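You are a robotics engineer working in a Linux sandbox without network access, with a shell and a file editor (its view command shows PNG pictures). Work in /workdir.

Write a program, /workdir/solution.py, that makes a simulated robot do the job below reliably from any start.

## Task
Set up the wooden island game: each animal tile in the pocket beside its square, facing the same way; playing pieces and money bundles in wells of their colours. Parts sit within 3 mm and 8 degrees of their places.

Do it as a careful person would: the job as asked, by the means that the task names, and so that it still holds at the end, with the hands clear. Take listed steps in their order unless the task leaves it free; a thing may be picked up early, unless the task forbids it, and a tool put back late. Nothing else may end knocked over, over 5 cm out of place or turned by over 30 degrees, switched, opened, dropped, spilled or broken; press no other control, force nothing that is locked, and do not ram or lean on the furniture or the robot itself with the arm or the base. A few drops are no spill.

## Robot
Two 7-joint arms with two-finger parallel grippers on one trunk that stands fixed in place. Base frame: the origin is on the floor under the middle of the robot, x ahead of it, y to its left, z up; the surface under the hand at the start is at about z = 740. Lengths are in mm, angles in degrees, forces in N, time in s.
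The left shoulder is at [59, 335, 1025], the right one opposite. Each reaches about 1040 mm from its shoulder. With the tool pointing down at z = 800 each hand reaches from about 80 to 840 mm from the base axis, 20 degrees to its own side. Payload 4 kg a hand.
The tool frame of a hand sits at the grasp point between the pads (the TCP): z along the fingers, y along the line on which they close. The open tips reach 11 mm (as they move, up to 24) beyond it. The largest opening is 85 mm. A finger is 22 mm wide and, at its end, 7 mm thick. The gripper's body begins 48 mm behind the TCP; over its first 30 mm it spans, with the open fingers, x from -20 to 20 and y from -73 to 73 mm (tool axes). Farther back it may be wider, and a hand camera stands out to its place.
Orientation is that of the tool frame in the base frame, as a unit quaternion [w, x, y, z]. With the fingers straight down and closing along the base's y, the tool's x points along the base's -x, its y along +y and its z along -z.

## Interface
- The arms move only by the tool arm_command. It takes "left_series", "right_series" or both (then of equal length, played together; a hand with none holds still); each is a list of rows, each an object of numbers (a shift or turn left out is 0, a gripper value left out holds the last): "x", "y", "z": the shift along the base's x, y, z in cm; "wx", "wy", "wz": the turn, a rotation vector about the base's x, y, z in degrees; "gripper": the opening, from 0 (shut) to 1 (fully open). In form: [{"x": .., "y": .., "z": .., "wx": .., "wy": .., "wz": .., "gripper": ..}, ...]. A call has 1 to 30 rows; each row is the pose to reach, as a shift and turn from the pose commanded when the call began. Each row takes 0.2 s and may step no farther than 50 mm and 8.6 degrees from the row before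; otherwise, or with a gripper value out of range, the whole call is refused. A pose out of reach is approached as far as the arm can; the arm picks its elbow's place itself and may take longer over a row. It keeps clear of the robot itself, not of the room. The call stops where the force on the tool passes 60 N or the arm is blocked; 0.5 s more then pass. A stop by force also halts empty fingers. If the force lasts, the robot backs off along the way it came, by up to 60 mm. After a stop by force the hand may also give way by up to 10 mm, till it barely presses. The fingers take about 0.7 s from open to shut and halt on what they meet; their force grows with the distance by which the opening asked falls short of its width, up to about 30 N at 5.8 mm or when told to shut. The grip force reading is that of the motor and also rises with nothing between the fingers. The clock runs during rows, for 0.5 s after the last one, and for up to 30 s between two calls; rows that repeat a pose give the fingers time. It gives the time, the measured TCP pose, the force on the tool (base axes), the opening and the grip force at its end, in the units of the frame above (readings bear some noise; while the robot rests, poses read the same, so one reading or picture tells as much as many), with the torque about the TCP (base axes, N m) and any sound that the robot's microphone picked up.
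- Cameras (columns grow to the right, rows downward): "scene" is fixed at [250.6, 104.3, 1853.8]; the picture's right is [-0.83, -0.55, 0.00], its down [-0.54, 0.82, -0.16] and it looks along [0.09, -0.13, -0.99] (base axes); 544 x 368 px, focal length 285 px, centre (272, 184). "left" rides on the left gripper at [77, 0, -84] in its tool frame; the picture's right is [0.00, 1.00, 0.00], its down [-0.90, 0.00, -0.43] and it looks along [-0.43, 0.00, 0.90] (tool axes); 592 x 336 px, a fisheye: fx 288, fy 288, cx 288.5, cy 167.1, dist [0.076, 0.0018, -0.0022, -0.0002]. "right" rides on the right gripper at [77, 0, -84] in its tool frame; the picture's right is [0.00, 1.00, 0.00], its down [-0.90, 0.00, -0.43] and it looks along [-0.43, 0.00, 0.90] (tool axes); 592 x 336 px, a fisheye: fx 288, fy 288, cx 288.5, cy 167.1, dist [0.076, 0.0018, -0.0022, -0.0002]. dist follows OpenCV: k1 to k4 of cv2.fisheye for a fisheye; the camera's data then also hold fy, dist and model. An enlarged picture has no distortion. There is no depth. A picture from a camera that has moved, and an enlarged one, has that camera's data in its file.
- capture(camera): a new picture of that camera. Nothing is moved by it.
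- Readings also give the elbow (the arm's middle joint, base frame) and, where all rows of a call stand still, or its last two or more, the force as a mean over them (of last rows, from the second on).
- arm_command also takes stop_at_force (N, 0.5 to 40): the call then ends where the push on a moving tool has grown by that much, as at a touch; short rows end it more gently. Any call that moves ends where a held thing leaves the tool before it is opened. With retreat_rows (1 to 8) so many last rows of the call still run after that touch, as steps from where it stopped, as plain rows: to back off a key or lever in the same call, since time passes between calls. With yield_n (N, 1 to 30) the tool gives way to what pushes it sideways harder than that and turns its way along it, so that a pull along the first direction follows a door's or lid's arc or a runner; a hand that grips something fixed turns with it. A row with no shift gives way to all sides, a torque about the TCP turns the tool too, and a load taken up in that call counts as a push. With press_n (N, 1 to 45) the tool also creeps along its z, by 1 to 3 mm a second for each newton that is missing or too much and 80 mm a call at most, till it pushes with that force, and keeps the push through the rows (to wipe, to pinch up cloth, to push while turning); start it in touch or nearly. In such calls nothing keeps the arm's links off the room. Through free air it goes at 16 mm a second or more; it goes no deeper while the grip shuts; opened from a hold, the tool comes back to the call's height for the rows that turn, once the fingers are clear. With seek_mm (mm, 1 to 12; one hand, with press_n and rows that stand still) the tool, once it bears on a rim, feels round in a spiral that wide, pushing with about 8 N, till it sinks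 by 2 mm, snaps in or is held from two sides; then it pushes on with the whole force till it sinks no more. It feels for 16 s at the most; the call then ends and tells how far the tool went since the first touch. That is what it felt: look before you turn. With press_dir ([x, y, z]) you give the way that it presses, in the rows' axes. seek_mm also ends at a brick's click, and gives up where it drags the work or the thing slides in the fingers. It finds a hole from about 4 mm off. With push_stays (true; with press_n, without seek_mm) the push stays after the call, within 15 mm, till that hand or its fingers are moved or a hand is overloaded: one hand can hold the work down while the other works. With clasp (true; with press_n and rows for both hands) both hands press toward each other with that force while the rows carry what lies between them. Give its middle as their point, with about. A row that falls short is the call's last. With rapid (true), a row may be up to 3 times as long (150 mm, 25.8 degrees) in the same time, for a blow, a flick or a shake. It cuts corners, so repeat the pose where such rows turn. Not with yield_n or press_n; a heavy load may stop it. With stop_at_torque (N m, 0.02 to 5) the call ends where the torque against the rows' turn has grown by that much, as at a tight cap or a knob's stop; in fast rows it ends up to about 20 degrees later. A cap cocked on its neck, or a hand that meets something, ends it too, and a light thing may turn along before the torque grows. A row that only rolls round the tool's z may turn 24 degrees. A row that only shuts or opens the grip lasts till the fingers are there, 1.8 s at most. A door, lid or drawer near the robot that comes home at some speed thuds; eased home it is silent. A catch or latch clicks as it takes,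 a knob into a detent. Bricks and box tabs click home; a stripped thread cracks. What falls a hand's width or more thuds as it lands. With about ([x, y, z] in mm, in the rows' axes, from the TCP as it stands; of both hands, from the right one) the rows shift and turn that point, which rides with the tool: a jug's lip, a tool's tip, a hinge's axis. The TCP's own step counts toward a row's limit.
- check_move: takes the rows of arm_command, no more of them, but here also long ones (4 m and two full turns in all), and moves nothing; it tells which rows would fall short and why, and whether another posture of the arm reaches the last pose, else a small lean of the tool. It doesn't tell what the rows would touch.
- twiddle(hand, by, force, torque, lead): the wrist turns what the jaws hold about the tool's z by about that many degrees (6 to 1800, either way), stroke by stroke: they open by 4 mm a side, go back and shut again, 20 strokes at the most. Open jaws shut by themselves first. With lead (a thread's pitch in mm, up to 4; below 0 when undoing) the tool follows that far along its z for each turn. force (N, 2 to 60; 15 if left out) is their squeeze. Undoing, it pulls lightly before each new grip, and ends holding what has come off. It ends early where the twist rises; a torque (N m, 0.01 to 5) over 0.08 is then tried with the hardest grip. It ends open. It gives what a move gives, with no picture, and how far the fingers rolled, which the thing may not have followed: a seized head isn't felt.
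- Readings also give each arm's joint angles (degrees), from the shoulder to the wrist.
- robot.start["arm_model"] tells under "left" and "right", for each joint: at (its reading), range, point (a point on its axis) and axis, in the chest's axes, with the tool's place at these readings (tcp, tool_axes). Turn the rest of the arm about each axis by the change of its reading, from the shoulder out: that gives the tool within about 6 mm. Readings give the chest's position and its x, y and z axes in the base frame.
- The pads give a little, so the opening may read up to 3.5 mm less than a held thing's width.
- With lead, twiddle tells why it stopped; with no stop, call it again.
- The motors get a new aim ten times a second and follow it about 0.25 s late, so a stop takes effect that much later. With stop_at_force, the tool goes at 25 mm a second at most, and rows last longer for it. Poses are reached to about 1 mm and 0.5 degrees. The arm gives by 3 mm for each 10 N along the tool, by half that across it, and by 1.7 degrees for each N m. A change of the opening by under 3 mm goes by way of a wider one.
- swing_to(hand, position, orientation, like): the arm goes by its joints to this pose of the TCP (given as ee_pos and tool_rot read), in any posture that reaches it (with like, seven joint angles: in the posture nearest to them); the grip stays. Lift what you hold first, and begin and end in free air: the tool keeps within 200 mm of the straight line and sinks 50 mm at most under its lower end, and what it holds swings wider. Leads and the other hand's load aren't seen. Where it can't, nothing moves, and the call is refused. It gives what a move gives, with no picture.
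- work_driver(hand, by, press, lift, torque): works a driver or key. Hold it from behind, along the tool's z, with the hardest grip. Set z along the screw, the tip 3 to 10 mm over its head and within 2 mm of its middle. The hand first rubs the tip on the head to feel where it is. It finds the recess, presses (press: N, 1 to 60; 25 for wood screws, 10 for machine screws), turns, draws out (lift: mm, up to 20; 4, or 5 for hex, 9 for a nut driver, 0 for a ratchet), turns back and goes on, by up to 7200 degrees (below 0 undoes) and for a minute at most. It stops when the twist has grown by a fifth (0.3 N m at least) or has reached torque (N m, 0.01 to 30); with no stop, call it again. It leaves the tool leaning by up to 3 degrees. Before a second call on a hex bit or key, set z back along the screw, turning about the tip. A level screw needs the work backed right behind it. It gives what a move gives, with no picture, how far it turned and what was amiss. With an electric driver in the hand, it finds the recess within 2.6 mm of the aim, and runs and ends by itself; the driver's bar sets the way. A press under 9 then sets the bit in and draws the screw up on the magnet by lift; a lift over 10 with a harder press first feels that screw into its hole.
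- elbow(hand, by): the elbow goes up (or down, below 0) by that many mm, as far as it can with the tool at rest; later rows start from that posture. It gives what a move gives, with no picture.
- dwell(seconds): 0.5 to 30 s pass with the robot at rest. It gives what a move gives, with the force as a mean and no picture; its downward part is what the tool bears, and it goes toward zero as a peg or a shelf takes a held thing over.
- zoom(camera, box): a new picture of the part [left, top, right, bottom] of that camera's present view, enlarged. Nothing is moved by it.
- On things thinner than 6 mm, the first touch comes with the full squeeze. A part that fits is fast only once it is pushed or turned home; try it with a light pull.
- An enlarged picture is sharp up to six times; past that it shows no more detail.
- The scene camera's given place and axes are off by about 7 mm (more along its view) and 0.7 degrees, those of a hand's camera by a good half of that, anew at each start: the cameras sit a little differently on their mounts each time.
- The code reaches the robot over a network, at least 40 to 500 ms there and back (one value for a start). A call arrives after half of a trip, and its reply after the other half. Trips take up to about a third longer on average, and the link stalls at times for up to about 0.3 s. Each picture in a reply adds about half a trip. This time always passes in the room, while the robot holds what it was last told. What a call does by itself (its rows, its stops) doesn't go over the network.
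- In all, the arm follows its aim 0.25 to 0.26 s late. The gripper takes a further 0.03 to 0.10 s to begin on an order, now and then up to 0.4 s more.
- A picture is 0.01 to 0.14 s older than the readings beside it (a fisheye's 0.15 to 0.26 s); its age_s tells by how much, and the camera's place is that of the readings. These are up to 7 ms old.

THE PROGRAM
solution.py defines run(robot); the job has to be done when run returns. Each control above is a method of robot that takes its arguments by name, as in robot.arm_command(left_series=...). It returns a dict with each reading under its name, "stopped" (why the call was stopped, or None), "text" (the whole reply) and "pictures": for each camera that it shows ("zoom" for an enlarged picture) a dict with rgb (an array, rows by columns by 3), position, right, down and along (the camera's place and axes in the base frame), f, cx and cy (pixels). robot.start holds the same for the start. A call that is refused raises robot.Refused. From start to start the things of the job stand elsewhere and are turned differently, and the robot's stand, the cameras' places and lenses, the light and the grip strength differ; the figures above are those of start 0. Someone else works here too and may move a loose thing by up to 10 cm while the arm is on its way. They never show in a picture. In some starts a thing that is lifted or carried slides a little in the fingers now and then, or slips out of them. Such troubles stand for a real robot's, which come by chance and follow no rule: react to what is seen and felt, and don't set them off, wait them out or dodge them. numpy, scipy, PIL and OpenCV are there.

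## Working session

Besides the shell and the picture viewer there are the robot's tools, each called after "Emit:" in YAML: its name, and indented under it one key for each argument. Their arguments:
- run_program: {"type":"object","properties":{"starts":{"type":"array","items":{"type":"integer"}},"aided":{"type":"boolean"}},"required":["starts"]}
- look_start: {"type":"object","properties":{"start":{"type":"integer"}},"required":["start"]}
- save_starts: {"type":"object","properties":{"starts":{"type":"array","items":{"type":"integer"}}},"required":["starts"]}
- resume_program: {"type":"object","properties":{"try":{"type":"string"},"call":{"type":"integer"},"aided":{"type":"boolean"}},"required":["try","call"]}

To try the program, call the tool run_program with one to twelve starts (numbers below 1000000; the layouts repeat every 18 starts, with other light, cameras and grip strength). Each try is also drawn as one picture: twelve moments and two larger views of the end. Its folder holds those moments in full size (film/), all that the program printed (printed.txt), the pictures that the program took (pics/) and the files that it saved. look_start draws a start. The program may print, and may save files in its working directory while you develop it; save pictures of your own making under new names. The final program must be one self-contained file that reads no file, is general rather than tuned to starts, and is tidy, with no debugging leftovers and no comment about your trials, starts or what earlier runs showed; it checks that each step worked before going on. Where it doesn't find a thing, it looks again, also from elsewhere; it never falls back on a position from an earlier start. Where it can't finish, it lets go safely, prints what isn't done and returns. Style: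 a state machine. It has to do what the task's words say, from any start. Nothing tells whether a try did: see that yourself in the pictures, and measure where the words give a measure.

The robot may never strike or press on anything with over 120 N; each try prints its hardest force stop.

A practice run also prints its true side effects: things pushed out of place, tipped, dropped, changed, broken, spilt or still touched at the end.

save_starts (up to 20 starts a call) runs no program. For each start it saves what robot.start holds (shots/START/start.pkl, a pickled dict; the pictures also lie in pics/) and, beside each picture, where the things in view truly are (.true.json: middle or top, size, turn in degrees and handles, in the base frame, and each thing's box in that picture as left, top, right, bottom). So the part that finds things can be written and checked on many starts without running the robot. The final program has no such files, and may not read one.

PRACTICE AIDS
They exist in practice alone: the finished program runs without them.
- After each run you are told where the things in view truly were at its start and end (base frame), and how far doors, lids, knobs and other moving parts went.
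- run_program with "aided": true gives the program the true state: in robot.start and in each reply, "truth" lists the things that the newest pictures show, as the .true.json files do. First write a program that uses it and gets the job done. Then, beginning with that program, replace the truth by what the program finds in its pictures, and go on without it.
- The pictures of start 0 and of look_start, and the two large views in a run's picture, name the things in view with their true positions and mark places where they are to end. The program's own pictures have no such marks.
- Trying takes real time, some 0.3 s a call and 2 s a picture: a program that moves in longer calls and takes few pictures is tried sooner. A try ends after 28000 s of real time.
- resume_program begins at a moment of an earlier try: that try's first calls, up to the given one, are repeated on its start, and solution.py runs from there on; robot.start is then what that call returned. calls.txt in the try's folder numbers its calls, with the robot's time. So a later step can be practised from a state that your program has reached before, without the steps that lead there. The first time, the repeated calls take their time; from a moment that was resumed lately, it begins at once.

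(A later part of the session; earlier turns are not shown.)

```bash
cd /workdir; cat src/d_arm.py; cat dev/shim.py; cat dev/lg.py
```

```text
# ---------------------------------------------------------------------------------- the arms

SHOULDER, UPPER_ARM, FOREARM, HAND = (59.0, 335.0, 0.0), 420.8, 314.4, 309.5
CAMERA_AT, CAMERA_PITCH = (77.0, 0.0, -84.0), 25.5
FULL_GAP = 85.0
SQUEEZE = 9.0  # how much less than a part's width the fingers are told to open
LET_GO = 3.0  # how far each finger opens to let a part go


def hand_pose(heading, pitch=0.0):
    """Fingers down, the camera on the side of the heading; pitch leans the fingers toward that side."""
    return turn(z=heading) @ turn(y=-pitch) @ turn(x=180)


def heading_of(pose):
    return bearing(pose[:3, 1]) + 90.0


def between(start, end, share, spin=None):
    """The pose on the straight way; spin is the turn about the vertical, else the shortest is taken."""
    spin = wrap(heading_of(end) - heading_of(start)) if spin is None else spin
    rest = untwist(inverse(start) @ turn(z=-spin) @ end)[3:]
    pose = turn(z=share * spin) @ start @ turn(*share * rest)
    pose[:3, 3] = start[:3, 3] + share * (end[:3, 3] - start[:3, 3])
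    return pose


def steps(start, end, length=45.0, spin=None):
    """The straight way as poses that are near enough to each other for rows."""
    turning = sum(np.linalg.norm(untwist(inverse(between(start, end, share, spin))
                                         @ between(start, end, share + 0.25, spin))[3:]) for share in (0, 0.25, 0.5, 0.75))
    count = int(max(np.linalg.norm(end[:3, 3] - start[:3, 3]) / length, turning / 8.0)) + 1
    return [between(start, end, (index + 1) / count, spin) for index in range(count)]


class Arm:
    """One arm with its gripper and camera."""

    def __init__(self, robot, side):
        self.robot, self.side = robot, side
        self.mirror = np.array([1.0, 1.0 if side == "right" else -1.0, 1.0])
        self.shoulder = robot.start["chest position"] + SHOULDER * self.mirror * [1, -1, 1]
        self.lens = robot.start["pictures"][side]
        self.errors = Errors(np.eye(4), np.eye(4), np.ones(3))
        self.read(robot.start)
        self.aim = self.pose

    def read(self, reply):
        value = lambda name: np.array(reply[f"{self.side}_{name}"], float)
        pose = shift(*value("ee_pos"))
        pose[:3, :3] = Rotation.from_quat(np.roll(value("tool_rot"), -1)).as_matrix()
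        self.pose = self.errors.base @ pose
        self.gap, self.force, self.joints = float(value("finger_gap")), value("force"), value("joint angles")
        self.stopped, self.text = reply["stopped"], reply["text"]

    def allow_for(self, errors):
        self.errors, self.pose, self.aim = errors, errors.base @ self.pose, errors.base @ self.aim

    def as_read(self, pose):
        """The pose as the robot would read it."""
        return inverse(self.errors.base) @ pose

    def posture(self, pose):
        """Elbow-up joint angles for a pose and how awkward they are; out of reach, that is infinite."""
        axes = self.mirror[:, None] * pose[:3, :3] * self.mirror
        wrist = self.mirror * (pose[:3, 3] - HAND * pose[:3, 2] - self.shoulder)
        span = np.linalg.norm(wrist)
        if not 262 < span < 724:
            return None, np.inf
        ahead = wrist / span
        side = unit(np.array([-ahead[1], ahead[0], 0.0]))
        swivel = np.radians(np.arange(-24.0, 37.0, 6.0))[:, None]
        lean = np.arccos((UPPER_ARM ** 2 + span ** 2 - FOREARM ** 2) / (2 * UPPER_ARM * span))
        out = np.cos(swivel) * np.cross(ahead, side) - np.sin(swivel) * side
        upper = np.cos(lean) * ahead + np.sin(lean) * out
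        fore = (wrist - UPPER_ARM * upper) / FOREARM
        hinge = np.cos(swivel) * side + np.sin(swivel) * np.cross(ahead, side)
        dot = lambda a, b: np.sum(a * b, -1)
        angle = lambda a, b, axis: np.degrees(np.arctan2(dot(np.cross(a, b), axis), dot(a, b)))
        first, last = unit(np.cross(UP, upper)), unit(np.cross(fore, axes[:, 2]))
        first, last = (axis * np.where(dot(axis, hinge) < 0, -1, 1)[:, None] for axis in (first, last))
        joints = np.column_stack([angle([0, 1, 0], first, UP), angle(UP, upper, first), angle(hinge, first, upper),
                                  angle(upper, fore, hinge), angle(last, hinge, fore), angle(fore, axes[:, 2], last),
                                  angle(-axes[:, 1], last, axes[:, 2])])
        over = lambda values, easy: np.maximum(values - easy, 0.0)
        strain = (over(np.abs(joints[:, 2] + 20), 2) / 70 + over(np.abs(joints[:, 6]), 110) / 20
                  + over(np.abs(joints[:, 5]), 100) / 6 + over(-np.abs(joints[:, 5]), -20) / 8
                  + over(np.abs(joints[:, 4]), 50) / 20 + over(span, 690) / 15 + over(-span, -300) / 20)
        strain[(np.abs(joints) > [120, 120, 100, 143, 100, 112, 160]).any(1)] = np.inf
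        return joints[np.argmin(strain)], float(strain.min())

    def spin(self, start, end):
        """The turn about the vertical from pose to pose that keeps the wrist within its range."""
        short = wrap(heading_of(end) - heading_of(start))
        for spin in (short, short - 360 * np.sign(short)):
            rolls = [self.posture(between(start, end, share, spin))[0] for share in np.linspace(0, 1, 7)]
            if all(joints is not None for joints in rolls) and np.abs(np.diff([joints[6] for joints in rolls])).max() < 150:
                return spin
        return None

    def rows(self, poses, gap=None):
        rows, start = [], self.as_read(self.aim)
        for pose in map(self.as_read, poses):
            values = np.r_[(pose[:3, 3] - start[:3, 3]) / 10, untwist(pose @ inverse(start))[3:]]
            rows.append(dict(zip(("x", "y", "z", "wx", "wy", "wz"), values.round(4).tolist())))
            if gap is not None:
                rows[-1]["gripper"] = float(np.clip(gap / FULL_GAP, 0, 1))
        return {f"{self.side}_series": rows}

    def follow(self, poses, gap=None, **options):
        """Go through the poses; tells whether that was done without a stop."""
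        for first in range(0, len(poses), 30):
            chunk = poses[first:first + 30]
            self.read(self.robot.arm_command(**self.rows(chunk, gap), **options))
            arrived = not self.stopped and np.abs(untwist(inverse(chunk[-1]) @ self.pose)).max() < 8
            self.aim = chunk[-1] if arrived else self.pose
            if not arrived:
                return False
        return True

    def can_follow(self, poses):
        return "fall short" not in self.robot.check_move(**self.rows(poses[::-1][::len(poses) // 30 + 1][::-1]))["text"]

    def allowing(self, pose):
        """The aim for a pose near by, allowing for how far the tool now stands off its aim."""
        return shift(*(self.aim[:3, 3] - self.pose[:3, 3])) @ pose

    def set_gap(self, gap):
        self.follow([self.aim], gap)

    def move(self, pose, gap=None, length=45.0, rest=0, **options):
        return self.follow(steps(self.aim, pose, length) + [pose] * rest, gap, **options)

    def swing(self, pose, keep_posture=False):
        """Go to a pose by the joints, through free air; tells whether it got there."""
        joints, strain = (self.joints, 0.0) if keep_posture else self.posture(pose)
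        if strain == np.inf:
            return False
        goal = self.as_read(pose)
        try:
            self.read(self.robot.swing_to(hand=self.side, position=goal[:3, 3].tolist(), like=joints.tolist(),
                                          orientation=np.roll(Rotation.from_matrix(goal[:3, :3]).as_quat(), 1).tolist()))
        except self.robot.Refused:
            return False
        arrived = not self.stopped and np.abs(untwist(inverse(pose) @ self.pose)).max() < 5
        self.aim = pose if arrived else self.pose
        return arrived

    def above(self, pose, z):
        """The pose raised to at least z, and drawn in as far as the arm's reach needs."""
        pose = raised(pose, max(0.0, z - pose[2, 3]))
        wrist = pose[:3, 3] - HAND * pose[:3, 2] - self.shoulder
        excess = np.hypot(*wrist[:2]) - np.sqrt(max(712 ** 2 - wrist[2] ** 2, 0.0))
        return shift(*-max(excess, 0.0) * unit(wrist[:2])) @ pose

    def hovers_over(self, tool):
        """Whether the hand can go straight down to this pose."""
        return (flat_distance(tool[:3, 3], self.aim[:3, 3]) < 45 and self.aim[2, 3] - tool[2, 3] < 130
                and angle_between(tool[:3, 0], self.aim[:3, 0]) < 35)

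    def viewpoints(self, point, distance, headings, pitches):
        """The reachable poses that aim the camera at a point, in the order of the choices given."""
        poses = [shift(*point) @ hand_pose(heading, pitch) @ turn(y=-CAMERA_PITCH) @ shift(z=-distance)
                 @ turn(y=CAMERA_PITCH) @ inverse(shift(*CAMERA_AT)) for pitch in pitches for heading in headings]
        costs = [self.posture(pose)[1] + 0.25 * rank for rank, pose in enumerate(poses)]
        return [poses[index] for index in np.argsort(costs) if costs[index] < np.inf]

    def look(self, point=None, radius=0.0):
        """A picture of what lies within radius of a point, or of the whole table below."""
        self.read(self.robot.dwell(seconds=0.5))
        box = np.array([120.0, 0.0, 456.0, 220.0])
        if point is not None:
            x, y, z = apply(inverse(self.pose @ shift(*CAMERA_AT) @ turn(y=-CAMERA_PITCH)), point)
            middle = [self.lens["cx"], self.lens["cy"]] + self.lens["f"] * np.arctan2([y, -x], z)
            half = np.clip(self.lens["f"] * np.arctan2(radius, np.hypot(x, z)), 50, 168)
            middle = np.clip(middle, half, np.array(self.lens["rgb"].shape[1::-1]) - half)
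            box = np.r_[middle - half, middle + half]
        picture = self.robot.zoom(camera=self.side, box=np.int32(box.round()).tolist())["pictures"]["zoom"]
        return View(picture, self.as_read(self.pose), self.gap, self.errors)




# ======== development shim (never in the final file)
import pickle as _pk, time as _tm, traceback as _tb
np.set_printoptions(precision=2, suppress=True, linewidth=200)
_L = dict(views=[], t=0.0, truth={}, job=None, t0=_tm.time(), n=0)
_CAP = 1700
def _p(*a): print('%6.1f' % _L['t'], *a)
def _v(a): return '[' + ' '.join('%.1f' % x for x in a) + ']'
class _Robot:
    def __init__(s, r): s.r = r; s.start = r.start; s.Refused = r.Refused; s._truth(r.start)
    def _truth(s, rep):
        t = rep.get('truth')
        if t:
            if isinstance(t, dict): t = t.get('things', [x for v in t.values() if isinstance(v, list) for x in v])
            for x in t:
                if isinstance(x, dict) and 'name' in x: _L['truth'][x['name']] = x
    def __getattr__(s, k):
        def f(**kw):
            _L['n'] += 1
            if _L['t'] > _CAP and not _L['job'].stopping: raise GiveUp('dev time cap')
            try: rep = getattr(s.r, k)(**kw)
            except s.Refused as e:
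                _p('   REFUSED', k, e); raise
            _L['t'] = rep.get('time', _L['t']); s._truth(rep)
            if k == 'check_move' and 'short' in rep['text']: _p('   CHECK', rep['text'][:300])
            if rep.get('stopped') and 'as much as was asked' not in rep['stopped']: _p('   STOP #%d' % _L['n'], k, rep['stopped'][:200])
            extra = [l for l in rep['text'].split('\n') if not l.startswith(('time', 'left', 'right', 'chest', 'stopped'))] if k in ('arm_command', 'swing_to', 'dwell') else []
            if extra: _p('   TEXT', extra)
            return rep
        return f
def _pose(P): return '(%.1f %.1f %.1f yaw %.1f tilt %.1f)' % (*P[:3, 3], bearing(P[:3, 0]), angle_between(P[:3, 2], UP))
def _wrap(cls, name, after=None, before=None):
    old = getattr(cls, name)
    def f(self, *a, **k):
        if before: before(self, *a, **k)
        r = old(self, *a, **k)
        if after: after(r, self, *a, **k)
        return r
    f.__name__ = name
    setattr(cls, name, f)
for _n in [n for n in vars(Job) if n in 'survey calibrate take_stock search approach find_again grip carry align insert set_down release recover review finish inspect find_board set_aside put_below'.split()]:
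    _wrap(Job, _n, before=lambda j, n=_n: _p(n.upper(), j.name, 'try', j.tries.get(j.name), '#%d' % _L['n'], 'real %.0f' % (_tm.time() - _L['t0'])))
_wrap(Job, 'take_stock', after=lambda r, j: _p('   STOCK missing', [n for n in PLACES if n not in j.table.parts], 'bad', [(n, _err(n, p)) for n, p in j.table.parts.items() if n in _L['truth'] and np.linalg.norm(p[:3, 3] - _L['truth'][n]['centre']) > 7]))
def _look(v, arm, *a, **k):
    j = _L['job']; v.index = len(_L['views'])
    _L['views'].append(dict(side=arm.side, jpg=cv2.imencode('.png', v.raw)[1], given=v.given, f=v.f, centre=v.centre, tool=v.tool, given_tool=v.given_tool, gap=v.gap, board=j.table and j.table.board,
                            name=j.name, held=j.held, parts=dict(j.table.parts) if j.table else {}, truth=dict(_L['truth']), done=set(j.done)))
    _p('   view', v.index, arm.side, 'f %.0f' % v.f, 'j', _v(arm.joints))
_wrap(Arm, 'look', after=_look)
def _err(n, P):
    t = _L['truth'].get(n)
    return '' if not t else 'err %s' % _v(P[:3, 3] - t['centre'])
_wrap(Table, 'find', after=lambda r, *a, **k: [_p('   found', n, _pose(f.pose), '%.2f %.2f' % (f.support, f.seen), _err(n, f.pose)) for n, f in r.items()])
for _n in ('track', 'track_held'): _wrap(Table, _n, after=lambda f, t, v, n, g, *a, **k: _p('   track', n, *((_pose(f.pose), _v(untwist(inverse(g) @ f.pose)), '%.2f %.2f' % (f.support, f.seen), _err(n, f.pose)) if f else ['NONE'])))
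_wrap(Table, 'seated', after=lambda r, t, v, n, *a, **k: _p('   SEATED' if r else '   NOT SEATED', n, _err(n, t.seat(n))))
_wrap(Table, '__init__', after=lambda r, t, *a: _p('   board', _pose(t.board), 'trays', [_pose(p) for p in t.trays], 'bins', [_pose(p) for p in t.bins], len(t.faces), [(_v(untwist(a.errors.mount)), a.errors.white) for a in _L['job'].arms]))
def _plan(m, pl, *a):
    _p('   plan', *((m.arm.side, 'head %.0f pitch %.0f' % (heading_of(m.grip.tool), np.degrees(np.arcsin(m.grip.tool[2, 0]))), _v(m.grip.tool[:3, 3]), 'w', float(m.grip.width), 'gap', float(m.gap), 'cost %.1f' % m.cost, 'final' if m.final else 'RELAY ' + _pose(m.goal)) if m else ['NONE']), '%.1fs' % (_tm.time() - pl.t0))
for _n in ('plan', 'aside'): _wrap(Planner, _n, before=lambda pl, *a: setattr(pl, 't0', _tm.time()), after=_plan)
_wrap(Arm, 'follow', after=lambda r, arm, poses, gap=None, **k: _p('   rows', len(poses), r, 'guard' if k else '', 'off', _v(arm.pose[:3, 3] - poses[-1][:3, 3]), 'gap', arm.gap, 'F', _v(arm.force)))
_wrap(Arm, 'swing', after=lambda r, arm, pose, *a, **k: _p('   swing', r, arm.side, _v(pose[:3, 3]), 'off', _v(arm.pose[:3, 3] - pose[:3, 3])))
def _ins(r, j):
    if j.held is not None: _p('   IN' if r.__name__ == 'release' else '   MISS', j.name, _v(untwist(inverse(j.move.goal) @ (j.carried if r.__name__ == 'release' or not j.touches else j.touches[-1] @ j.held))))
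_wrap(Job, 'insert', after=_ins)
_fb = fit_board
def fit_board(view, guess, loose=False):
    f = _fb(view, guess, loose); _p('   boardfit', *((_pose(f.pose), '%.2f %.2f' % (f.support, f.firmness), len(f.matches[0])) if f else ['NONE'])); return f
_cal = calibrate
def calibrate(*s):
    r = _cal(*s); _p('   cal', _v(untwist(r[0])), _pose(r[1]), '%.2f' % r[2]); return r
def run(robot):
    j = _L['job'] = Job(_Robot(robot))
    try: j.run()
    except Exception: print('CRASH', _tb.format_exc())
    t = j.table
    _pk.dump(dict(views=_L['views'], cal={a.side: (a.errors.base, a.errors.mount, a.errors.white) for a in j.arms}, table=t and {k: v for k, v in vars(t).items() if k != 'ground'}), open('log.pkl', 'wb'))
    _p('END done', len(j.done), 'tries', {k: v for k, v in j.tries.items() if v != 1}, 'real %.0f' % (_tm.time() - _L['t0']))
import sys, pickle, subprocess, os, types
import numpy as np, cv2
np.set_printoptions(precision=2, suppress=True, linewidth=200)
src = ''.join(open('/workdir/src/'+f).read() for f in sorted(os.listdir('/workdir/src')) if f.endswith('.py'))
open('/tmp/prog.py','w').write(src)
sys.path.insert(0,'/tmp')
from prog import *
import prog
class Log:
    def __init__(s, run):
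        import glob
        s.dir = glob.glob('/workdir/runs/%03d_*' % run)[0] if isinstance(run,int) else run
        s.d = pickle.load(open(s.dir+'/log.pkl','rb')); s.recs = s.d['views']
    def view(s, i):
        r = s.recs[i]; g = r['given']
        pic = dict(right=g[:3,0], down=g[:3,1], along=g[:3,2], position=g[:3,3], rgb=cv2.imdecode(r['jpg'],1), f=r['f'], cx=r['centre'][0]+.5, cy=r['centre'][1]+.5)
        c = s.d['cal'][r['side']]; c = (np.eye(4),)*(3-len(c)) + tuple(c)
        v = View(pic, r.get('given_tool', r['tool']), r['gap'], Errors(*c)); v.rec = r
        return v
    def table(s, i=None):
        t = Table.__new__(Table); vars(t).update(s.d['table'])
        if i is not None:
            t.parts = dict(s.recs[i]['parts'])
            if s.recs[i].get('board') is not None: t.board = s.recs[i]['board']
        t.ground = t.map_ground()
        return t
def P(P): return '(%.1f %.1f %.1f yaw %.1f tilt %.1f)' % (*P[:3, 3], bearing(P[:3, 0]), angle_between(P[:3, 2], UP))
def img(v, label=None):
    im = np.ascontiguousarray(np.uint8(np.clip(v.rgb,0,255))[..., ::-1])
    if label is not None: cv2.putText(im, str(label), (8,26), 0, 0.8, (0,0,0), 4); cv2.putText(im, str(label), (8,26), 0, 0.8, (255,255,255), 2)
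    return im
def dots(im, v, pts, c=(0,0,255), r=1):
    for p in v.project(pts): cv2.circle(im, tuple(np.int32(p*16).tolist()), r*16, c, -1, cv2.LINE_AA, 4)
    return im
def sheet(ims, path, cols=3, w=None):
    if w: ims = [cv2.resize(i, (w, int(i.shape[0]*w/i.shape[1])), interpolation=cv2.INTER_AREA) for i in ims]
    H = max(i.shape[0] for i in ims); W = max(i.shape[1] for i in ims)
    out = np.zeros((H*((len(ims)+cols-1)//cols), W*cols, 3), np.uint8)
    for k,i in enumerate(ims): out[k//cols*H:k//cols*H+i.shape[0], k%cols*W:k%cols*W+i.shape[1]] = i
    cv2.imwrite(path, out)
```

```bash
cd /workdir; cat src/b_vision.py
```

```text
# ---------------------------------------------------------------------------------- pictures

@dataclass
class Errors:
    """How an arm is off in the base frame, how its camera is off on its mount, and the colour cast."""
    base: np.ndarray
    mount: np.ndarray
    white: np.ndarray


class View:
    """An undistorted picture of a hand's camera, with the poses of the camera and the tool."""

    def __init__(self, picture, given_tool, gap, errors):
        axes = np.column_stack([picture["right"], picture["down"], picture["along"]])
        self.given = shift(*picture["position"])
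        self.given[:3, :3] = Rotation.from_matrix(axes).as_matrix()
        self.raw, self.given_tool, self.gap = picture["rgb"], given_tool, gap
        self.f = float(picture["f"])
        self.centre = np.array([picture["cx"], picture["cy"]], float) - 0.5
        self.correct(errors)

    def correct(self, errors):
        """Allow for the errors of the arm and its camera, and mask the fingers."""
        self.pose, self.tool = errors.base @ self.given @ errors.mount, errors.base @ self.given_tool
        self.rgb = cv2.GaussianBlur(np.float32(self.raw / errors.white), (0, 0), 0.6)
        self.log = np.log(self.rgb + 6.0)
        self.clear = np.zeros(self.rgb.shape[:2], np.float32)
        self.clear[2:-2, 2:-2] = 1.0
        for low, high in finger_boxes(self.gap):
            self.paint(self.clear, apply(self.tool, box_corners(np.subtract(low, 0.7), np.add(high, 0.7))), 0)

    @property
    def eye(self):
        return self.pose[:3, 3]

    def project(self, points):
        local = (np.asarray(points, float) - self.eye) @ self.pose[:3, :3]
        return self.centre + self.f * local[..., :2] / np.maximum(local[..., 2:], 5.0)

    def on_plane(self, pixels, z):
        """Where the rays through these pixels meet the level z."""
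        flat = (np.asarray(pixels, float) - self.centre) / self.f
        rays = flat @ self.pose[:3, :2].T + self.pose[:3, 2]
        return self.eye + rays * (z - self.eye[2]) / np.minimum(rays[..., 2:], -1e-3)

    def aim_on(self, z):
        """The point of the level z that lies in the middle of the picture."""
        return self.on_plane(np.array(self.clear.shape[::-1]) / 2, z)

    def scale_at(self, point):
        """Pixels per mm."""
        return self.f / max(float((point - self.eye) @ self.pose[:3, 2]), 5.0)

    def sample(self, image, pixels):
        grid = np.float32(pixels).reshape(len(pixels), -1, 2)
        values = cv2.remap(image, grid, None, cv2.INTER_LINEAR)
        return values.reshape(pixels.shape[:-1] + image.shape[2:])

    def paint(self, image, points, value):
        """Fill the outline of these points in space."""
        hull = cv2.convexHull(np.int32(np.round(self.project(points).clip(-4e3, 4e3) * 16)))
        cv2.fillConvexPoly(image, hull, value, shift=4)

    def without(self, solids):
        """This view with the outlines of some solids masked."""
        rest = copy.copy(self)
        rest.clear = self.clear.copy()
        for points in solids:
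            self.paint(rest.clear, points, 0)
        return rest

    def shows(self, points):
        """The share of these points that is in plain sight."""
        return float(self.sample(self.clear, self.project(points)).mean())

    def patch(self, pose, size, shape, image=None):
        """The rectangle of this size about the pose, seen square on; rows run along its x."""
        x, y = np.meshgrid(*[((np.arange(n) + 0.5) / n - 0.5) * side for n, side in zip(shape, size)],
                           indexing="ij")
        pixels = self.project(apply(pose, np.stack([x, y, 0 * x], -1)))
        image = self.log if image is None else image
        shrink = self.scale_at(pose[:3, 3]) * size[0] / shape[0]
        if shrink > 1.3:
            image = cv2.GaussianBlur(image, (0, 0), 0.4 * shrink)
        return self.sample(image, pixels)

    def around(self, pose, radius):
        """The picture's part around a pose, shrunk to about a pixel a mm, for fast patches."""
        zoom = min(1.0, 1.0 / self.scale_at(pose[:3, 3]))
        side = int(2 * radius * self.scale_at(pose[:3, 3]) * zoom) + 2
        part = copy.copy(self)
        part.f, part.centre = self.f * zoom, (self.centre - self.project(pose[:3, 3])) * zoom + side / 2
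        warp = np.c_[np.eye(2) * zoom, part.centre - self.centre * zoom]
        part.log = cv2.warpAffine(cv2.GaussianBlur(self.log, (0, 0), 0.4 / zoom), warp, (side, side),
                                  borderMode=cv2.BORDER_REPLICATE)
        return part

    def painted(self, name):
        """The mask of the pixels that have this part's colour."""
        return has_paint(self.rgb, name) & (self.clear > 0)


def has_paint(rgb, name, slack=0.0):
    hue, tolerance, least, most = PAINT[name]
    hsv = cv2.cvtColor(np.float32(rgb), cv2.COLOR_RGB2HSV)
    return ((np.abs(wrap(hsv[..., 0] - hue)) < tolerance * (1 + slack)) & (hsv[..., 2] > 14)
            & (hsv[..., 1] > least * (1 - slack)) & (hsv[..., 1] <= most * (1 + slack)))


# ---------------------------------------------------------------------------------- edge models

@dataclass
class Edges:
    """Points on edges, with the way along them and out of them; sign 1 is lighter inside."""
    points: np.ndarray
    along: np.ndarray
    out: np.ndarray
    sign: np.ndarray

    def __add__(self, other):
        return Edges(*[np.concatenate(pair) for pair in zip(vars(self).values(), vars(other).values())])

    def __getitem__(self, keep):
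        return Edges(*[values[keep] for values in vars(self).values()])

    def moved(self, pose):
        rotation = pose[:3, :3].T
        return Edges(apply(pose, self.points), self.along @ rotation, self.out @ rotation, self.sign)


def flat_edges(points, out, sign):
    lift = lambda flat: np.c_[flat, np.zeros(len(flat))]
    return Edges(lift(points), np.cross(UP, lift(out)), lift(out), np.full(len(points), sign))


def rectangle(size, sign=0, step=2.0, corner=2.5):
    points, out = [], []
    for axis, side in itertools.product((0, 1), (-1, 1)):
        half = size[1 - axis] / 2 - corner
        for position in np.linspace(-half, half, int(2 * half / step) + 2):
            points.append(np.roll([side * size[axis] / 2, position], axis))
            out.append(np.roll([side, 0.0], axis))
    return flat_edges(np.array(points), np.array(out), sign)


def circle(radius, sign=0, count=32):
    return flat_edges(radius * ring(count), ring(count), sign)


def board_edges():
    parts = []
    for name in PLACES:
        place = place_on_board(name)
        if kind_of(name) == "tile":
            parts.append(rectangle(SQUARE_LABEL, 1, 3.0).moved(square_on_board(name)))
            parts.append(rectangle(FRAME, 0, 4.0).moved(place @ shift(x=POCKET_TO_FRAME)))
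        elif kind_of(name) == "piece":
            parts.append(circle(RING, -1).moved(place))
        else:
            parts.append(rectangle(MONEY_FRAME, 0, 4.0).moved(place))
    return sum(parts[1:], parts[0])


def bundle_edges():
    length, width, height = SIZE["bundle"]
    band = rectangle((BAND[1] - BAND[0], width), 1, 1.5, 1.5).moved(shift(x=np.mean(BAND)))
    band = band[(band.out[:, 0] > 0.5) | ((band.out[:, 0] < -0.5) & (np.abs(band.points[:, 1]) > 9.5))]
    medallion = circle(MEDALLION[1], 1, 48).moved(shift(x=MEDALLION[0]))
    medallion = medallion[medallion.points[:, 0] < BAND[0] - 1.5]
    return (rectangle((length, width), 0, 2.5, 1.5) + band + medallion).moved(shift(z=height / 2))


BOARD_EDGES = board_edges()
FACE_EDGES = {"tile": rectangle(TILE_LABEL, 1, 1.5).moved(shift(z=SIZE["tile"][2] / 2)),
              "bundle": bundle_edges()}


def piece_solids(pose, eye):
    """Points whose two outlines are those of a piece's body and of its head."""
    disc = lambda radius, z: np.c_[radius * ring(24), np.full(24, z)]
    body = np.vstack([disc(FOOT[0], -SIZE["piece"][2] / 2), disc(*FOOT), disc(*NECK)])
    middle = apply(pose, [0, 0, HEAD[1]])
    sight = unit(eye - middle)
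    side = unit(np.cross(sight, [0.6, 0.8, 0.0]))
    return apply(pose, body), middle + HEAD[0] * ring(24) @ np.array([side, np.cross(sight, side)])


def piece_edges(view, pose, floor=0.0):
    """A piece's outline above the floor as this view sees it, in the piece's frame."""
    eye = apply(inverse(pose), view.eye)
    sight = unit(eye - [0, 0, HEAD[1]])
    side = unit(np.cross(sight, [0.6, 0.8, 0.0]))
    out = ring(48) @ np.array([side, np.cross(sight, side)])
    lean = HEAD[0] / np.linalg.norm(eye - [0, 0, HEAD[1]])
    points = [0, 0, HEAD[1]] + HEAD[0] * (out * np.sqrt(1 - lean ** 2) + sight * lean)
    edges = Edges(points, np.cross(sight, out), out, np.zeros(48))
    bottom = (FOOT[0], -SIZE["piece"][2] / 2)
    for radius, z in (bottom, FOOT):
        edges = edges + circle(radius, 0, 60).moved(shift(z=z))
    for (r0, z0), (r1, z1) in ((bottom, FOOT), (FOOT, NECK)):
        slope = (r0 - r1) / (z1 - z0)
        cosine = (r0 - slope * (eye[2] - z0)) / np.hypot(eye[0], eye[1])
        for way in (-1, 1) if abs(cosine) < 1 else ():
            angle = np.arctan2(eye[1], eye[0]) + way * np.arccos(cosine)
            radial = np.array([np.cos(angle), np.sin(angle), 0.0])
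            start, end = r0 * radial + z0 * UP, r1 * radial + z1 * UP
            points = np.linspace(start, end, 14)[1:-1]
            edges = edges + Edges(points, np.tile(unit(end - start), (12, 1)),
                                  np.tile(radial, (12, 1)), np.zeros(12))
    pixels = view.project(apply(pose, edges.points))
    keep = apply(pose, edges.points)[:, 2] > floor
    for solid in piece_solids(pose, view.eye):
        hull = cv2.convexHull(np.float32(view.project(solid)))
        keep &= [cv2.pointPolygonTest(hull, pixel.tolist(), True) < 0.08 * view.scale_at(pose[:3, 3])
                 for pixel in pixels]
    return edges[keep]


@dataclass
class Fit:
    """A fitted pose. Support is the share of the model's visible edges that the picture bears out,
    and firmness is that share in the direction where it is least."""
    pose: np.ndarray
    support: float = 0.0
    seen: float = 0.0
    firmness: float = 0.0
    matches: tuple = ()


def find_edges(view, pose, edges, reach):
    """For each model point, the strongest edge within reach (pixels) across it."""
    edges = edges.moved(pose)
    pixels = view.project(edges.points)
    along = unit(view.project(edges.points + 0.1 * edges.along) - pixels)
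    across = along[:, ::-1] * [1, -1]
    across *= np.sign(np.sum(across * (view.project(edges.points + 0.1 * edges.out) - pixels), 1))[:, None]
    steps = np.arange(-np.ceil(reach) - 1, np.ceil(reach) + 1.1, 0.5)
    line = pixels[:, None] + steps[:, None] * across[:, None]
    colours = sum(view.sample(view.rgb, line + k * along[:, None]) for k in (-1, 0, 1)) / 3
    change = (colours[:, :-2] - colours[:, 2:]) / (colours.mean(1, keepdims=True) + 12.0)
    signed = change * edges.sign[:, None, None]
    strength = np.where(edges.sign[:, None] == 0, np.linalg.norm(change, axis=2),
                        signed.max(2) + signed.mean(2))
    steps = steps[1:-1]
    inner = strength[:, 1:-1]
    peaks = np.where((inner >= strength[:, :-2]) & (inner > strength[:, 2:]), inner, 0.0)
    best = np.argmax(np.minimum(peaks, 0.2 + 0.3 * peaks) * np.exp(-0.7 * (steps[1:-1] / reach) ** 2), 1) + 1
    rows = np.arange(len(best))
    before, peak, after = (strength[rows, best + k] for k in (-1, 0, 1))
    offset = steps[best] + 0.25 * (before - after) / np.minimum(before - 2 * peak + after, -1e-6)
    visible = view.sample(view.clear, line).min(1) > 0.99
    found = visible & (peaks[rows, best - 1] > 0.035)
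    return np.sum(across * pixels, 1) + np.where(found, offset, 0.0), across, found, visible


def fit_edges(view, pose, model, leeway, reaches, tolerance=0.25):
    """Refine a pose on the picture's edges. Leeway: how far it may go along and about its axes."""
    stiffness = 1.0 / np.maximum(np.array(leeway, float), 1e-3) ** 2
    gone = np.zeros(6)
    for reach_mm in reaches:
        edges = model(view, pose) if callable(model) else model
        reach = max(1.5, reach_mm * view.scale_at(pose[:3, 3]))
        if len(edges.points) < 12:
            return Fit(pose)
        target, across, found, visible = find_edges(view, pose, edges, reach)
        if found.sum() < 12:
            return Fit(pose)
        measure = lambda at: np.sum(across * view.project(apply(at, edges.points)), 1)
        for width in (reach, 0.5 * reach, 0.3 * reach, 0.2 * reach):
            now = measure(pose)
            slopes = np.column_stack([(measure(pose @ twist(step)) - now) / 0.01 for step in 0.01 * np.eye(6)])
            weight = found / (1 + ((target - now) / max(width, 0.4)) ** 2) ** 2
            step = np.linalg.solve(slopes.T * weight @ slopes + np.diag(stiffness),
                                   slopes.T * weight @ (target - now) - stiffness * gone)
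            pose, gone = pose @ twist(step), gone + step
    good = found & (np.abs(target - measure(pose)) < max(0.6, tolerance * view.scale_at(pose[:3, 3])))
    shares = np.linalg.solve(across[visible].T @ across[visible] + np.eye(2), across[good].T @ across[good])
    return Fit(pose, good.sum() / visible.sum(), visible.mean(), np.linalg.eigvals(shares).real.min(),
               (edges.points[good], across[good], target[good]))


def search_pose(view, guesses, edges, spread, colour=None, count=3000):
    """Try random poses about the guesses, in narrowing rounds; gives the one that fits best."""
    random = np.random.default_rng(0)
    edges = edges[::max(1, len(edges.points) // 70)]
    poses, spread = np.array(guesses), np.array(spread, float)
    for gap in (2.6, 2.0, 1.4, 0.9, 0.6):
        twists = random.normal(size=(count, 6)) * spread
        twists[:len(poses)] = 0.0
        steps = np.tile(np.eye(4), (count, 1, 1))
        steps[:, :3, :3] = Rotation.from_rotvec(twists[:, 3:], degrees=True).as_matrix()
        steps[:, :3, 3] = twists[:, :3]
        poses = poses[np.arange(count) % len(poses)] @ steps
        gap = max(gap, 1.0 / view.scale_at(poses[0, :3, 3]))
        inner, outer = (view.project((edges.points + way * gap * edges.out) @ poses[:, :3, :3].transpose(0, 2, 1)
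                                     + poses[:, None, :3, 3]) for way in (-1, 1))
        change = view.sample(view.log, inner) - view.sample(view.log, outer)
        plain = np.minimum(np.linalg.norm(change, axis=2) / 0.3, 1.0)
        if colour is not None:
            plain *= view.sample(colour, inner)
        signed = change * edges.sign[:, None]
        score = np.where(edges.sign == 0, plain, np.clip((signed.max(2) + signed.mean(2)) / 0.4, -0.5, 1.0))
        clear = view.sample(view.clear, inner) * view.sample(view.clear, outer)
        poses = poses[np.argsort(-np.mean(score * clear + 0.3 * (1 - clear), 1))[:count // 100]]
        spread *= 0.55
    return poses[0]


# ---------------------------------------------------------------------------------- the board

def draw_board(scale):
    """The board's print, roughly; rows run along its x."""
    image = np.full((int(BOARD[0] * scale), int(BOARD[1] * scale), 3), WOOD, np.uint8)

    def fill(pose, outline, colour):
        points = apply(pose, np.c_[outline, np.zeros(len(outline))])[:, :2] + np.array(BOARD[:2]) / 2
        cv2.fillConvexPoly(image, np.int32((points[:, ::-1] * scale - 0.5) * 16), colour, cv2.LINE_AA, 4)

    oblong = lambda size: np.array([[1, 1], [1, -1], [-1, -1], [-1, 1]]) * size[:2] / 2
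    fill(shift(), oblong((310, 430)), SEA)
    fill(shift(), oblong((190, 306)), SAND)
    fill(shift(-100.5, -163), oblong((106, 100)), WHITE)
    for name, (*_, colour) in PLACES.items():
        place = place_on_board(name)
        if kind_of(name) == "tile":
            fill(place @ shift(x=POCKET_TO_FRAME), oblong(FRAME), colour)
            fill(place, oblong(SIZE["tile"]), WOOD)
            fill(square_on_board(name), oblong(SQUARE_LABEL), WHITE)
            fill(square_on_board(name), 11 * ring(12), colour)
        elif kind_of(name) == "piece":
            fill(place, RING * ring(24), colour)
            fill(place, FOOT[0] * ring(24), WOOD)
        else:
            fill(place, oblong(MONEY_FRAME), colour)
    return image


def detail(log, sigma):
    """A picture without its shading."""
    return log - cv2.GaussianBlur(log, (0, 0), sigma)


def mosaic(views, middle, size, scale):
    """The views blended on the level of this pose, and the mask of what they cover."""
    shape = np.int32(np.array(size) * scale)
    total, weights = 0.0, 1e-6
    for view in views:
        weight = view.patch(middle, size, shape, cv2.distanceTransform(np.uint8(view.clear), cv2.DIST_L2, 3))
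        total = total + view.patch(middle, size, shape) * weight[..., None] ** 2
        weights = weights + weight[..., None] ** 2
    return np.float32(total / weights), weights[..., 0] > 9


def spot_board(views, middle, size, yaws):
    """The best match of the board's print within an area, and how good it is."""
    scale = 0.25
    log, seen = mosaic(views, middle, size, scale)
    shape = np.array(seen.shape)
    area = detail(log, 4) * cv2.erode(np.uint8(seen), np.ones((9, 9)))[..., None]
    drawing = detail(np.log(cv2.resize(draw_board(1.0), None, fx=scale, fy=scale,
                                       interpolation=cv2.INTER_AREA) + np.float32(6)), 4)
    side = int(np.hypot(*drawing.shape[:2]))
    best = (0.0, middle)
    for yaw in yaws:
        warp = cv2.getRotationMatrix2D((np.array(drawing.shape[1::-1]) - 1) / 2, yaw, 1)
        warp[:, 2] += (side - np.array(drawing.shape[1::-1])) / 2
        scores = cv2.matchTemplate(area, cv2.warpAffine(drawing, warp, (side, side)), cv2.TM_CCORR_NORMED)
        _, score, _, (column, row) = cv2.minMaxLoc(scores)
        if score > best[0]:
            x, y = (np.array([row, column]) + (side - shape) / 2) / scale
            best = (score, middle @ level_pose(x, y, 0.0, yaw))
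    return best


def fit_board(view, guess, loose=False):
    """The board's pose near a guess, or None. A loose fit also finds its height and tilt."""
    edges = BOARD_EDGES[view.sample(view.clear, view.project(apply(guess, BOARD_EDGES.points))) > 0.99]
    if len(edges.points) < 40:
        return None
    pivot = shift(*edges.points.mean(0))
    edges, pose = edges.moved(inverse(pivot)), guess @ pivot
    leeway = (9, 9, 9, 2, 2, 3) if loose else (5, 5, 0.3, 0.03, 0.03, 2)
    best = Fit(pose)
    for spread in [(3, 3, 3, 0.5, 0.5, 1.2)] if loose else [None, (2, 2, 0, 0, 0, 0.5), (5, 5, 0, 0, 0, 1.5)]:
        if best.firmness < 0.88:
            start = search_pose(view, [pose], edges, spread) if spread else pose
            best = max(best, fit_edges(view, start, edges, leeway, (2.2, 1.2, 0.9), 0.6), key=lambda fit: fit.firmness)
    if best.firmness < 0.66:
        return None
    frames = fit_edges(view, best.pose, edges[edges.sign <= 0], np.minimum(leeway, 0.3), (0.8,), 0.6)
    final = frames if frames.support > 0.6 else best
    points, across, target = final.matches
    return replace(best, pose=final.pose @ inverse(pivot), matches=(apply(pivot, points), across, target))


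def calibrate(sightings):
    """A camera's true place on its mount, the board's pose and the error in pixels, from views with fits."""
    def errors(values):
        board, parts = level_pose(*values[:4]), [values[4:] / [5, 5, 5, 0.5, 0.5, 0.5]]
        for view, fit in sightings:
            points, across, target = fit.matches
            view.pose = view.given @ twist(values[4:])
            parts.append(np.sum(across * view.project(apply(board, points)), 1) - target)
        return np.concatenate(parts)

    first = sightings[0][1].pose
    values = least_squares(errors, np.r_[first[:3, 3], bearing(first[:3, 0]), np.zeros(6)], loss="soft_l1").x
    return twist(values[4:]), level_pose(*values[:4]), np.std(errors(values))


def white_of(sightings, board):
    """The camera's colour cast, from the white corners of the board's squares."""
    corners = np.array([[x, y, 0.0] for x in (-18.0, 18.0) for y in (-14.5, 14.5)])
    points = np.vstack([apply(board @ square_on_board(name), corners) for name in names_of("tile")])
    colours = np.vstack([view.sample(view.rgb, view.project(points))[view.sample(view.clear, view.project(points)) > 0.99]
                         for view, _ in sightings])
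    colours = colours[np.argsort(colours.max(1))[:max(8, np.sum(colours.max(1) < 250))]]
    return np.median(colours / colours.mean(1, keepdims=True), 0) / [1.03, 1.01, 0.96]


def read_squares(views, board):
    """Each animal's picture, as the board's squares show it."""
    faces = {}
    outline = rectangle(np.add(SQUARE_LABEL, 4), step=6).points
    size = np.multiply(FACE["tile"], SQUARE_LABEL) / TILE_LABEL
    for name in names_of("tile"):
        square = board @ square_on_board(name)
        seen = [view.patch(square, size, FACE["tile"]) for view in views if view.shows(apply(square, outline)) > 0.999]
        if seen:
            faces[name] = np.median([face - face.mean((0, 1)) for face in seen], 0)
    return faces
```

```bash
cd /workdir; cat src/c_find.py
```

```text
# ---------------------------------------------------------------------------------- finding things

def find_outlines(views, middle, area, size, dark_inside):
    """Level rectangles of this size at the height of middle, with how plainly each shows."""
    scale = 0.5
    log, seen = mosaic(views, middle, area, scale)
    rows, columns = np.int32(np.round(np.array(size[:2]) * scale / 2))
    centre = (np.array(log.shape[1::-1]) - 1) / 2
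    found = []
    for yaw in range(-30, 31, 2):
        warp = cv2.getRotationMatrix2D(centre, -yaw, 1)
        turned, known = (cv2.warpAffine(image, warp, log.shape[1::-1]) for image in (log, np.float32(seen)))
        known = cv2.erode(known, np.ones((5, 5)))
        sides = []
        for (axis, half, window), way in itertools.product(((0, rows, (2 * columns - 16, 1)),
                                                            (1, columns, (1, 2 * rows - 16))), (-1, 1)):
            change = np.roll(turned, -way, axis) - np.roll(turned, way, axis)
            strength = change.mean(2) if dark_inside else np.linalg.norm(change, axis=2)
            strength = cv2.dilate(np.clip(strength / 0.3, 0, 1), np.ones((2, 2))) * known
            sides.append(np.roll(cv2.blur(strength, window), -way * half, axis))
        scores = cv2.GaussianBlur(np.prod(np.array(sides) + 0.1, 0) ** 0.25 - 0.1, (0, 0), 0.8)
        for _ in range(3):
            _, score, _, peak = cv2.minMaxLoc(scores)
            y, x = (peak - centre - 0.5) / scale
            found.append((score, middle @ turn(z=yaw) @ shift(x, y)))
            cv2.circle(scores, peak, int(2 * columns), 0.0, -1)
    kept = []
    for score, pose in sorted(found, key=lambda item: -item[0]):
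        if all(flat_distance(pose[:3, 3], other[:3, 3]) > size[1] for _, other in kept):
            kept.append((score, pose))
    return kept


def whitened(log):
    """A coarse picture, taken relative to the brightest that lies near each pixel."""
    return log - cv2.GaussianBlur(cv2.dilate(log.mean(2), np.ones((7, 7))), (0, 0), 2)[..., None]


def face_spots(view, faces, height):
    """Names and level poses at this height where the view looks like one of the faces, the likeliest first."""
    scale = 0.4
    corners = view.on_plane(box_corners((0, 0), view.clear.shape[::-1]), height)
    middle = shift(*view.aim_on(height))
    side = 16 * int(1 + scale * min(380.0, np.linalg.norm(corners - middle[:3, 3], axis=1).max()) / 8)
    size, centre = np.full(2, side / scale), np.full(2, (side - 1) / 2)
    area = cv2.GaussianBlur(whitened(view.patch(middle, size, (side, side))), (0, 0), 0.5)
    seen = cv2.erode(view.patch(middle, size, (side, side), view.clear), np.ones((7, 7))) > 0.99
    small = [cv2.resize(face, None, fx=scale, fy=scale, interpolation=cv2.INTER_AREA) for face in faces.values()]
    small = np.array([cv2.GaussianBlur(whitened(face), (0, 0), 0.8) for face in small])
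    window = small.shape[2:0:-1]
    small = unit((small - small.mean((1, 2), keepdims=True)).reshape(len(small), -1)).reshape(small.shape)
    spectra = np.conj(fft.rfft2(small.transpose(3, 0, 1, 2), (side, side)))
    best, winners = np.zeros((side, side), np.float32), np.zeros((side, side, 2), int)
    for yaw in range(0, 360, 12):
        warp = cv2.getRotationMatrix2D(centre, -yaw, 1)
        turned = cv2.warpAffine(area, warp, (side, side))
        mean, square = (cv2.blur(image, window, anchor=(0, 0)) for image in (turned, turned ** 2))
        scores = fft.irfft2(np.sum(spectra * fft.rfft2(turned.transpose(2, 0, 1))[:, None], 0))
        scores /= np.sqrt(((square - mean ** 2).sum(2) + 0.004) * np.prod(window))
        warp[:, 2] -= (np.array(window) - 1) / 2
        scores, index = (cv2.warpAffine(np.float32(image), warp, (side, side), flags=cv2.WARP_INVERSE_MAP)
                         for image in (scores.max(0), scores.argmax(0)))
        better = seen & (scores > best)
        best[better], winners[better, 0], winners[better, 1] = scores[better], index[better], yaw
    peaks = np.argwhere((best >= cv2.dilate(best, np.ones((11, 11)))) & (best > 0.66))
    return [(list(faces)[winners[row, column, 0]],
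             middle @ level_pose(*([row, column] - centre) / scale, 0.0, winners[row, column, 1]))
            for row, column in sorted(peaks, key=lambda peak: -best[tuple(peak)])]


def face_seen(view, name, pose):
    """The picture on the face of a tile or bundle that has this pose."""
    return view.patch(pose @ shift(z=size_of(name)[2] / 2), FACE[kind_of(name)], FACE[kind_of(name)])


def emblem(face, blur=0.8):
    """A face without its shading and at an even contrast, as a unit vector for comparing."""
    face = cv2.GaussianBlur(face, (0, 0), blur) - cv2.GaussianBlur(face, (0, 0), 2 * blur)
    power = cv2.GaussianBlur((face ** 2).sum(2), (0, 0), 3 * blur)
    return unit((face / np.sqrt(power + 0.3 * power.mean() + 1e-9)[..., None]).ravel())


def tint(face):
    """A face's colours without their brightness, as a unit vector for comparing."""
    face = cv2.GaussianBlur(face - face.mean(2, keepdims=True), (0, 0), 1.5)
    return unit((face - face.mean((0, 1))).ravel())


def match_face(view, name, face, pose, leeway):
    """The pose near by at which the view looks most like the face."""
    crop, gone, stiffness = view.around(pose, 70.0), np.zeros(6), 0.002 / np.array(leeway) ** 2
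    grid = np.indices(face.shape[:2]).reshape(2, -1).T - (np.array(face.shape[:2]) - 1) / 2
    points = np.c_[grid, np.full(len(grid), size_of(name)[2] / 2)]
    motions = np.concatenate([np.broadcast_to(np.eye(3), (len(grid), 3, 3)),
                              np.radians(np.cross(np.eye(3), points[:, None]))], 1)
    for blur in (2.2, 1.3, 0.8):
        goal = emblem(face, blur)
        for _ in range(8):
            now, sight = emblem(face_seen(crop, name, pose), blur), points - apply(inverse(pose), view.eye)
            flow = motions[..., :2] - motions[..., 2:] * (sight[:, :2] / sight[:, 2:])[:, None]
            rise = np.stack(np.gradient((now + goal).reshape(face.shape) / 2, axis=(0, 1)), -1).reshape(-1, 3, 2)
            slopes = (rise @ flow.transpose(0, 2, 1)).reshape(-1, 6)
            step = np.linalg.solve(slopes.T @ slopes + np.diag(stiffness), slopes.T @ (goal - now) - stiffness * gone)
            pose, gone = pose @ twist(step), gone + step
            if np.abs(step).max() < 0.05 * blur:
                break
    return pose


def fit_face(view, name, face, guess, leeway=(9, 9, 9, 15, 15, 15)):
    """The tile or bundle with this face near a guess, or None; its support is its likeness."""
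    pose, edges = match_face(view, name, face, guess, leeway), FACE_EDGES[kind_of(name)]
    fit = Fit(pose, 1.0, view.shows(apply(pose, edges.points)))
    if kind_of(name) == "tile":
        fit = fit_edges(view, pose, edges, np.minimum(leeway, 5), (1.2, 0.8, 0.5))
    likeness = float(emblem(face_seen(view, name, fit.pose)) @ emblem(face))
    return replace(fit, support=likeness) if fit.support > 0.6 and fit.seen > 0.5 and likeness > 0.62 else None


def find_faces(view, faces, height, decoys=()):
    """The face-up parts of one kind, by name, with their faces near this height; decoys are points to skip."""
    found, tried = {}, []
    for name, spot in face_spots(view, faces, height):
        if name in found and found[name].support > 0.85 or tried.count(name) > 2 or len(tried) > 16:
            continue
        if all(flat_distance(view.on_plane(view.project(decoy), height), spot[:3, 3]) > 12 for decoy in decoys):
            tried.append(name)
            fit = fit_face(view, name, faces[name], spot @ shift(z=-size_of(name)[2] / 2))
            if fit:
                seen = face_seen(view, name, fit.pose)
                fit.support, name = max((float(emblem(seen) @ emblem(face) + tint(seen) @ tint(face)) / 2, name)
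                                        for name, face in faces.items())
                if fit.support > found.get(name, Fit(None, 0.7)).support:
                    found[name] = fit
    return found


def blobs(mask, scale, thin, areas):
    """Masks of the patches that are wider than thin (mm) and within the areas (square mm)."""
    disc = cv2.getStructuringElement(cv2.MORPH_ELLIPSE, (int(thin * scale) | 1,) * 2)
    count, labels, stats, _ = cv2.connectedComponentsWithStats(cv2.morphologyEx(np.uint8(mask), cv2.MORPH_OPEN, disc))
    order = sorted(range(1, count), key=lambda index: -stats[index, 4])
    return [labels == index for index in order if areas[0] < stats[index, 4] / scale ** 2 < areas[1]][:4]


def has_ground(view, name, pose):
    """Whether a bundle at this pose shows the ground colour of the one with this name."""
    ground = rectangle((54, 26), step=4).moved(shift(-6, 0, SIZE["bundle"][2] / 2)).points
    colour = cv2.dilate(np.float32(has_paint(view.rgb, name, 0.25)), np.ones((3, 3)))
    return view.sample(colour, view.project(apply(pose, ground))).mean() > 0.6


def find_bundle(view, name, explained, floors, height):
    """The face-up bundle of this name, by colour and outline, or None.

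    Explained masks what is known to be something else, and floors gives the levels near a point.
    """
    scale = view.scale_at(view.aim_on(height))
    disc = cv2.getStructuringElement(cv2.MORPH_ELLIPSE, (int(5 * scale) | 1,) * 2)
    mask = cv2.morphologyEx(np.uint8(view.painted(name) & ~explained), cv2.MORPH_CLOSE, disc)
    colour = cv2.dilate(np.float32(has_paint(view.rgb, name, 0.25)), np.ones((3, 3)))
    edges, half, fits = FACE_EDGES["bundle"], SIZE["bundle"][2] / 2, []
    for blob, way in itertools.product(blobs(mask, scale, 10, (600, 6000)), (0, 180)):
        points = view.on_plane(np.argwhere(blob)[:, ::-1], height)
        yaw = bearing(np.linalg.eigh(np.cov(points[:, :2].T))[1][:, 1])
        guess = level_pose(*points.mean(0), yaw + way) @ shift(8, 0, -half)
        pose = search_pose(view, [guess], edges, (6, 3.5, 6, 7, 5, 7), colour)
        fit = fit_edges(view, pose, edges, (9, 9, 20, 12, 12, 12), (1.2, 0.8, 0.5))
        for floor in floors(fit.pose[:3, 3], 0):
            top = view.on_plane(view.project(apply(fit.pose, (0, 0, half))), floor + 2 * half)
            flat = level_pose(*top, bearing(fit.pose[:3, 0])) @ shift(z=-half)
            if np.abs(untwist(inverse(flat) @ fit.pose)).max() < 4:
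                level = fit_edges(view, flat, edges, (2, 2, 0.03, 0.02, 0.02, 2), (1.2, 0.8, 0.5))
                fit = level if level.support > fit.support - 0.1 else fit
        if fit.support > 0.72 and fit.seen > 0.6 and has_ground(view, name, fit.pose):
            fits.append(fit)
    return max(fits, key=lambda fit: fit.support, default=None)


def piece_match(view, pose, evidence):
    """How well a piece's silhouette agrees with the evidence: 1 its colour, -1 not, 0 unknown."""
    solids = piece_solids(pose, view.eye)
    pixels = view.project(np.vstack(solids))
    low = np.int32(np.clip(pixels.min(0) - 1, 0, evidence.shape[::-1]))
    high = np.int32(np.clip(pixels.max(0) + 2, 0, evidence.shape[::-1]))
    if (high - low).min() < 3:
        return -1.0
    shape = np.zeros((high - low)[::-1], np.uint8)
    for solid in solids:
        cv2.fillConvexPoly(shape, cv2.convexHull(np.int32((view.project(solid) - low) * 16)), 1, shift=4)
    return float(np.sum(evidence[low[1]:high[1], low[0]:high[0]] * shape))


def fit_piece(view, name, guesses, explained, leeway, floor=0.0):
    """The piece near the best of the guesses, or None; its support also counts its colour."""
    doubtful = has_paint(view.rgb, name, 0.3)
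    evidence = np.float32(np.where(view.painted(name), 1.0 - 0.8 * explained, view.clear * (0.7 * doubtful - 1)))
    guesses = sorted(guesses, key=lambda pose: -piece_match(view, pose, evidence))
    model, fits = functools.partial(piece_edges, floor=floor), []
    for guess in guesses[:4]:
        fit = fit_edges(view, guess, model, leeway, (2.5, 1.5, 0.8, 0.5))
        agreement = piece_match(view, fit.pose, evidence) / max(piece_match(view, fit.pose, np.abs(evidence)), 1.0)
        if fit.support > 0.45 and fit.seen > 0.2 and agreement > 0.45:
            fits.append(replace(fit, support=(fit.support + agreement) / 2))
        if fit.support > 0.8 or agreement < 0.2:
            break
    return max(fits, key=lambda fit: fit.support, default=None)


def fit_held_piece(view, pose):
    """The piece that was gripped at this pose, and may have slid down since; or None.

    Only its head and the rim of its foot show well between the fingers.
    """
    def ends(view, pose):
        edges = piece_edges(view, pose)
        return edges[(edges.points[:, 2] > NECK[1]) | (edges.points[:, 2] < FOOT[1] - 10)]

    view = copy.copy(view)
    view.clear = np.ones_like(view.clear)
    fit = fit_edges(view, pose, ends, (0.2, 0.2, 0.03, 0.03, 0.03, 0), (1.4, 0.8), 0.6)
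    if fit.support < 0.8:
        slid = [fit_edges(view, raised(pose, -slide), ends, (0.05, 0.05, 0.5, 0.03, 0.03, 0), (1.4, 0.8), 0.6)
                for slide in np.arange(2.5, 11.0, 1.5)]
        fit = max([fit] + slid, key=lambda fit: fit.support)
    return fit if fit.support > 0.65 else None


def find_piece(view, name, explained, floors, height):
    """The piece of this name, standing or lying, or None."""
    scale = view.scale_at(view.aim_on(height))
    disc = cv2.getStructuringElement(cv2.MORPH_ELLIPSE, (int(3 * scale) | 1,) * 2)
    mask = cv2.morphologyEx(np.uint8(view.painted(name) & ~explained), cv2.MORPH_CLOSE, disc)
    best, best_score = None, 0.55
    for blob in blobs(mask, scale, 5, (90, 1300)):
        pixel = np.argwhere(blob).mean(0)[::-1]
        for floor in floors(view.on_plane(pixel, height), 16):
            standing = [shift(*view.on_plane(pixel, floor + rise)[:2] + aside, floor + 20.5)
                        for rise in (12, 20, 28, 34) for aside in np.vstack([[0, 0], 3 * ring(6), 6 * ring(10)])]
            lying = [level_pose(*view.on_plane(pixel, floor + 8.5), yaw) @ turn(y=90) @ shift(z=along)
                     for yaw in range(0, 360, 10) for along in (-12, -5, 2, 9)]
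            for guesses, leeway, reach in ((standing, (9, 9, 0.05, 0.05, 0.05, 0), 3), (lying, (0.5, 9, 9, 15, 2, 0), 14)):
                fit = fit_piece(view, name, guesses, explained, leeway)
                if fit and floor in floors(fit.pose[:3, 3], reach):
                    score = fit.support * min(1.0, piece_match(view, fit.pose, np.float32(blob)) / blob.sum()) ** 2
                    if score > best_score:
                        best, best_score = fit, score
    return best
```

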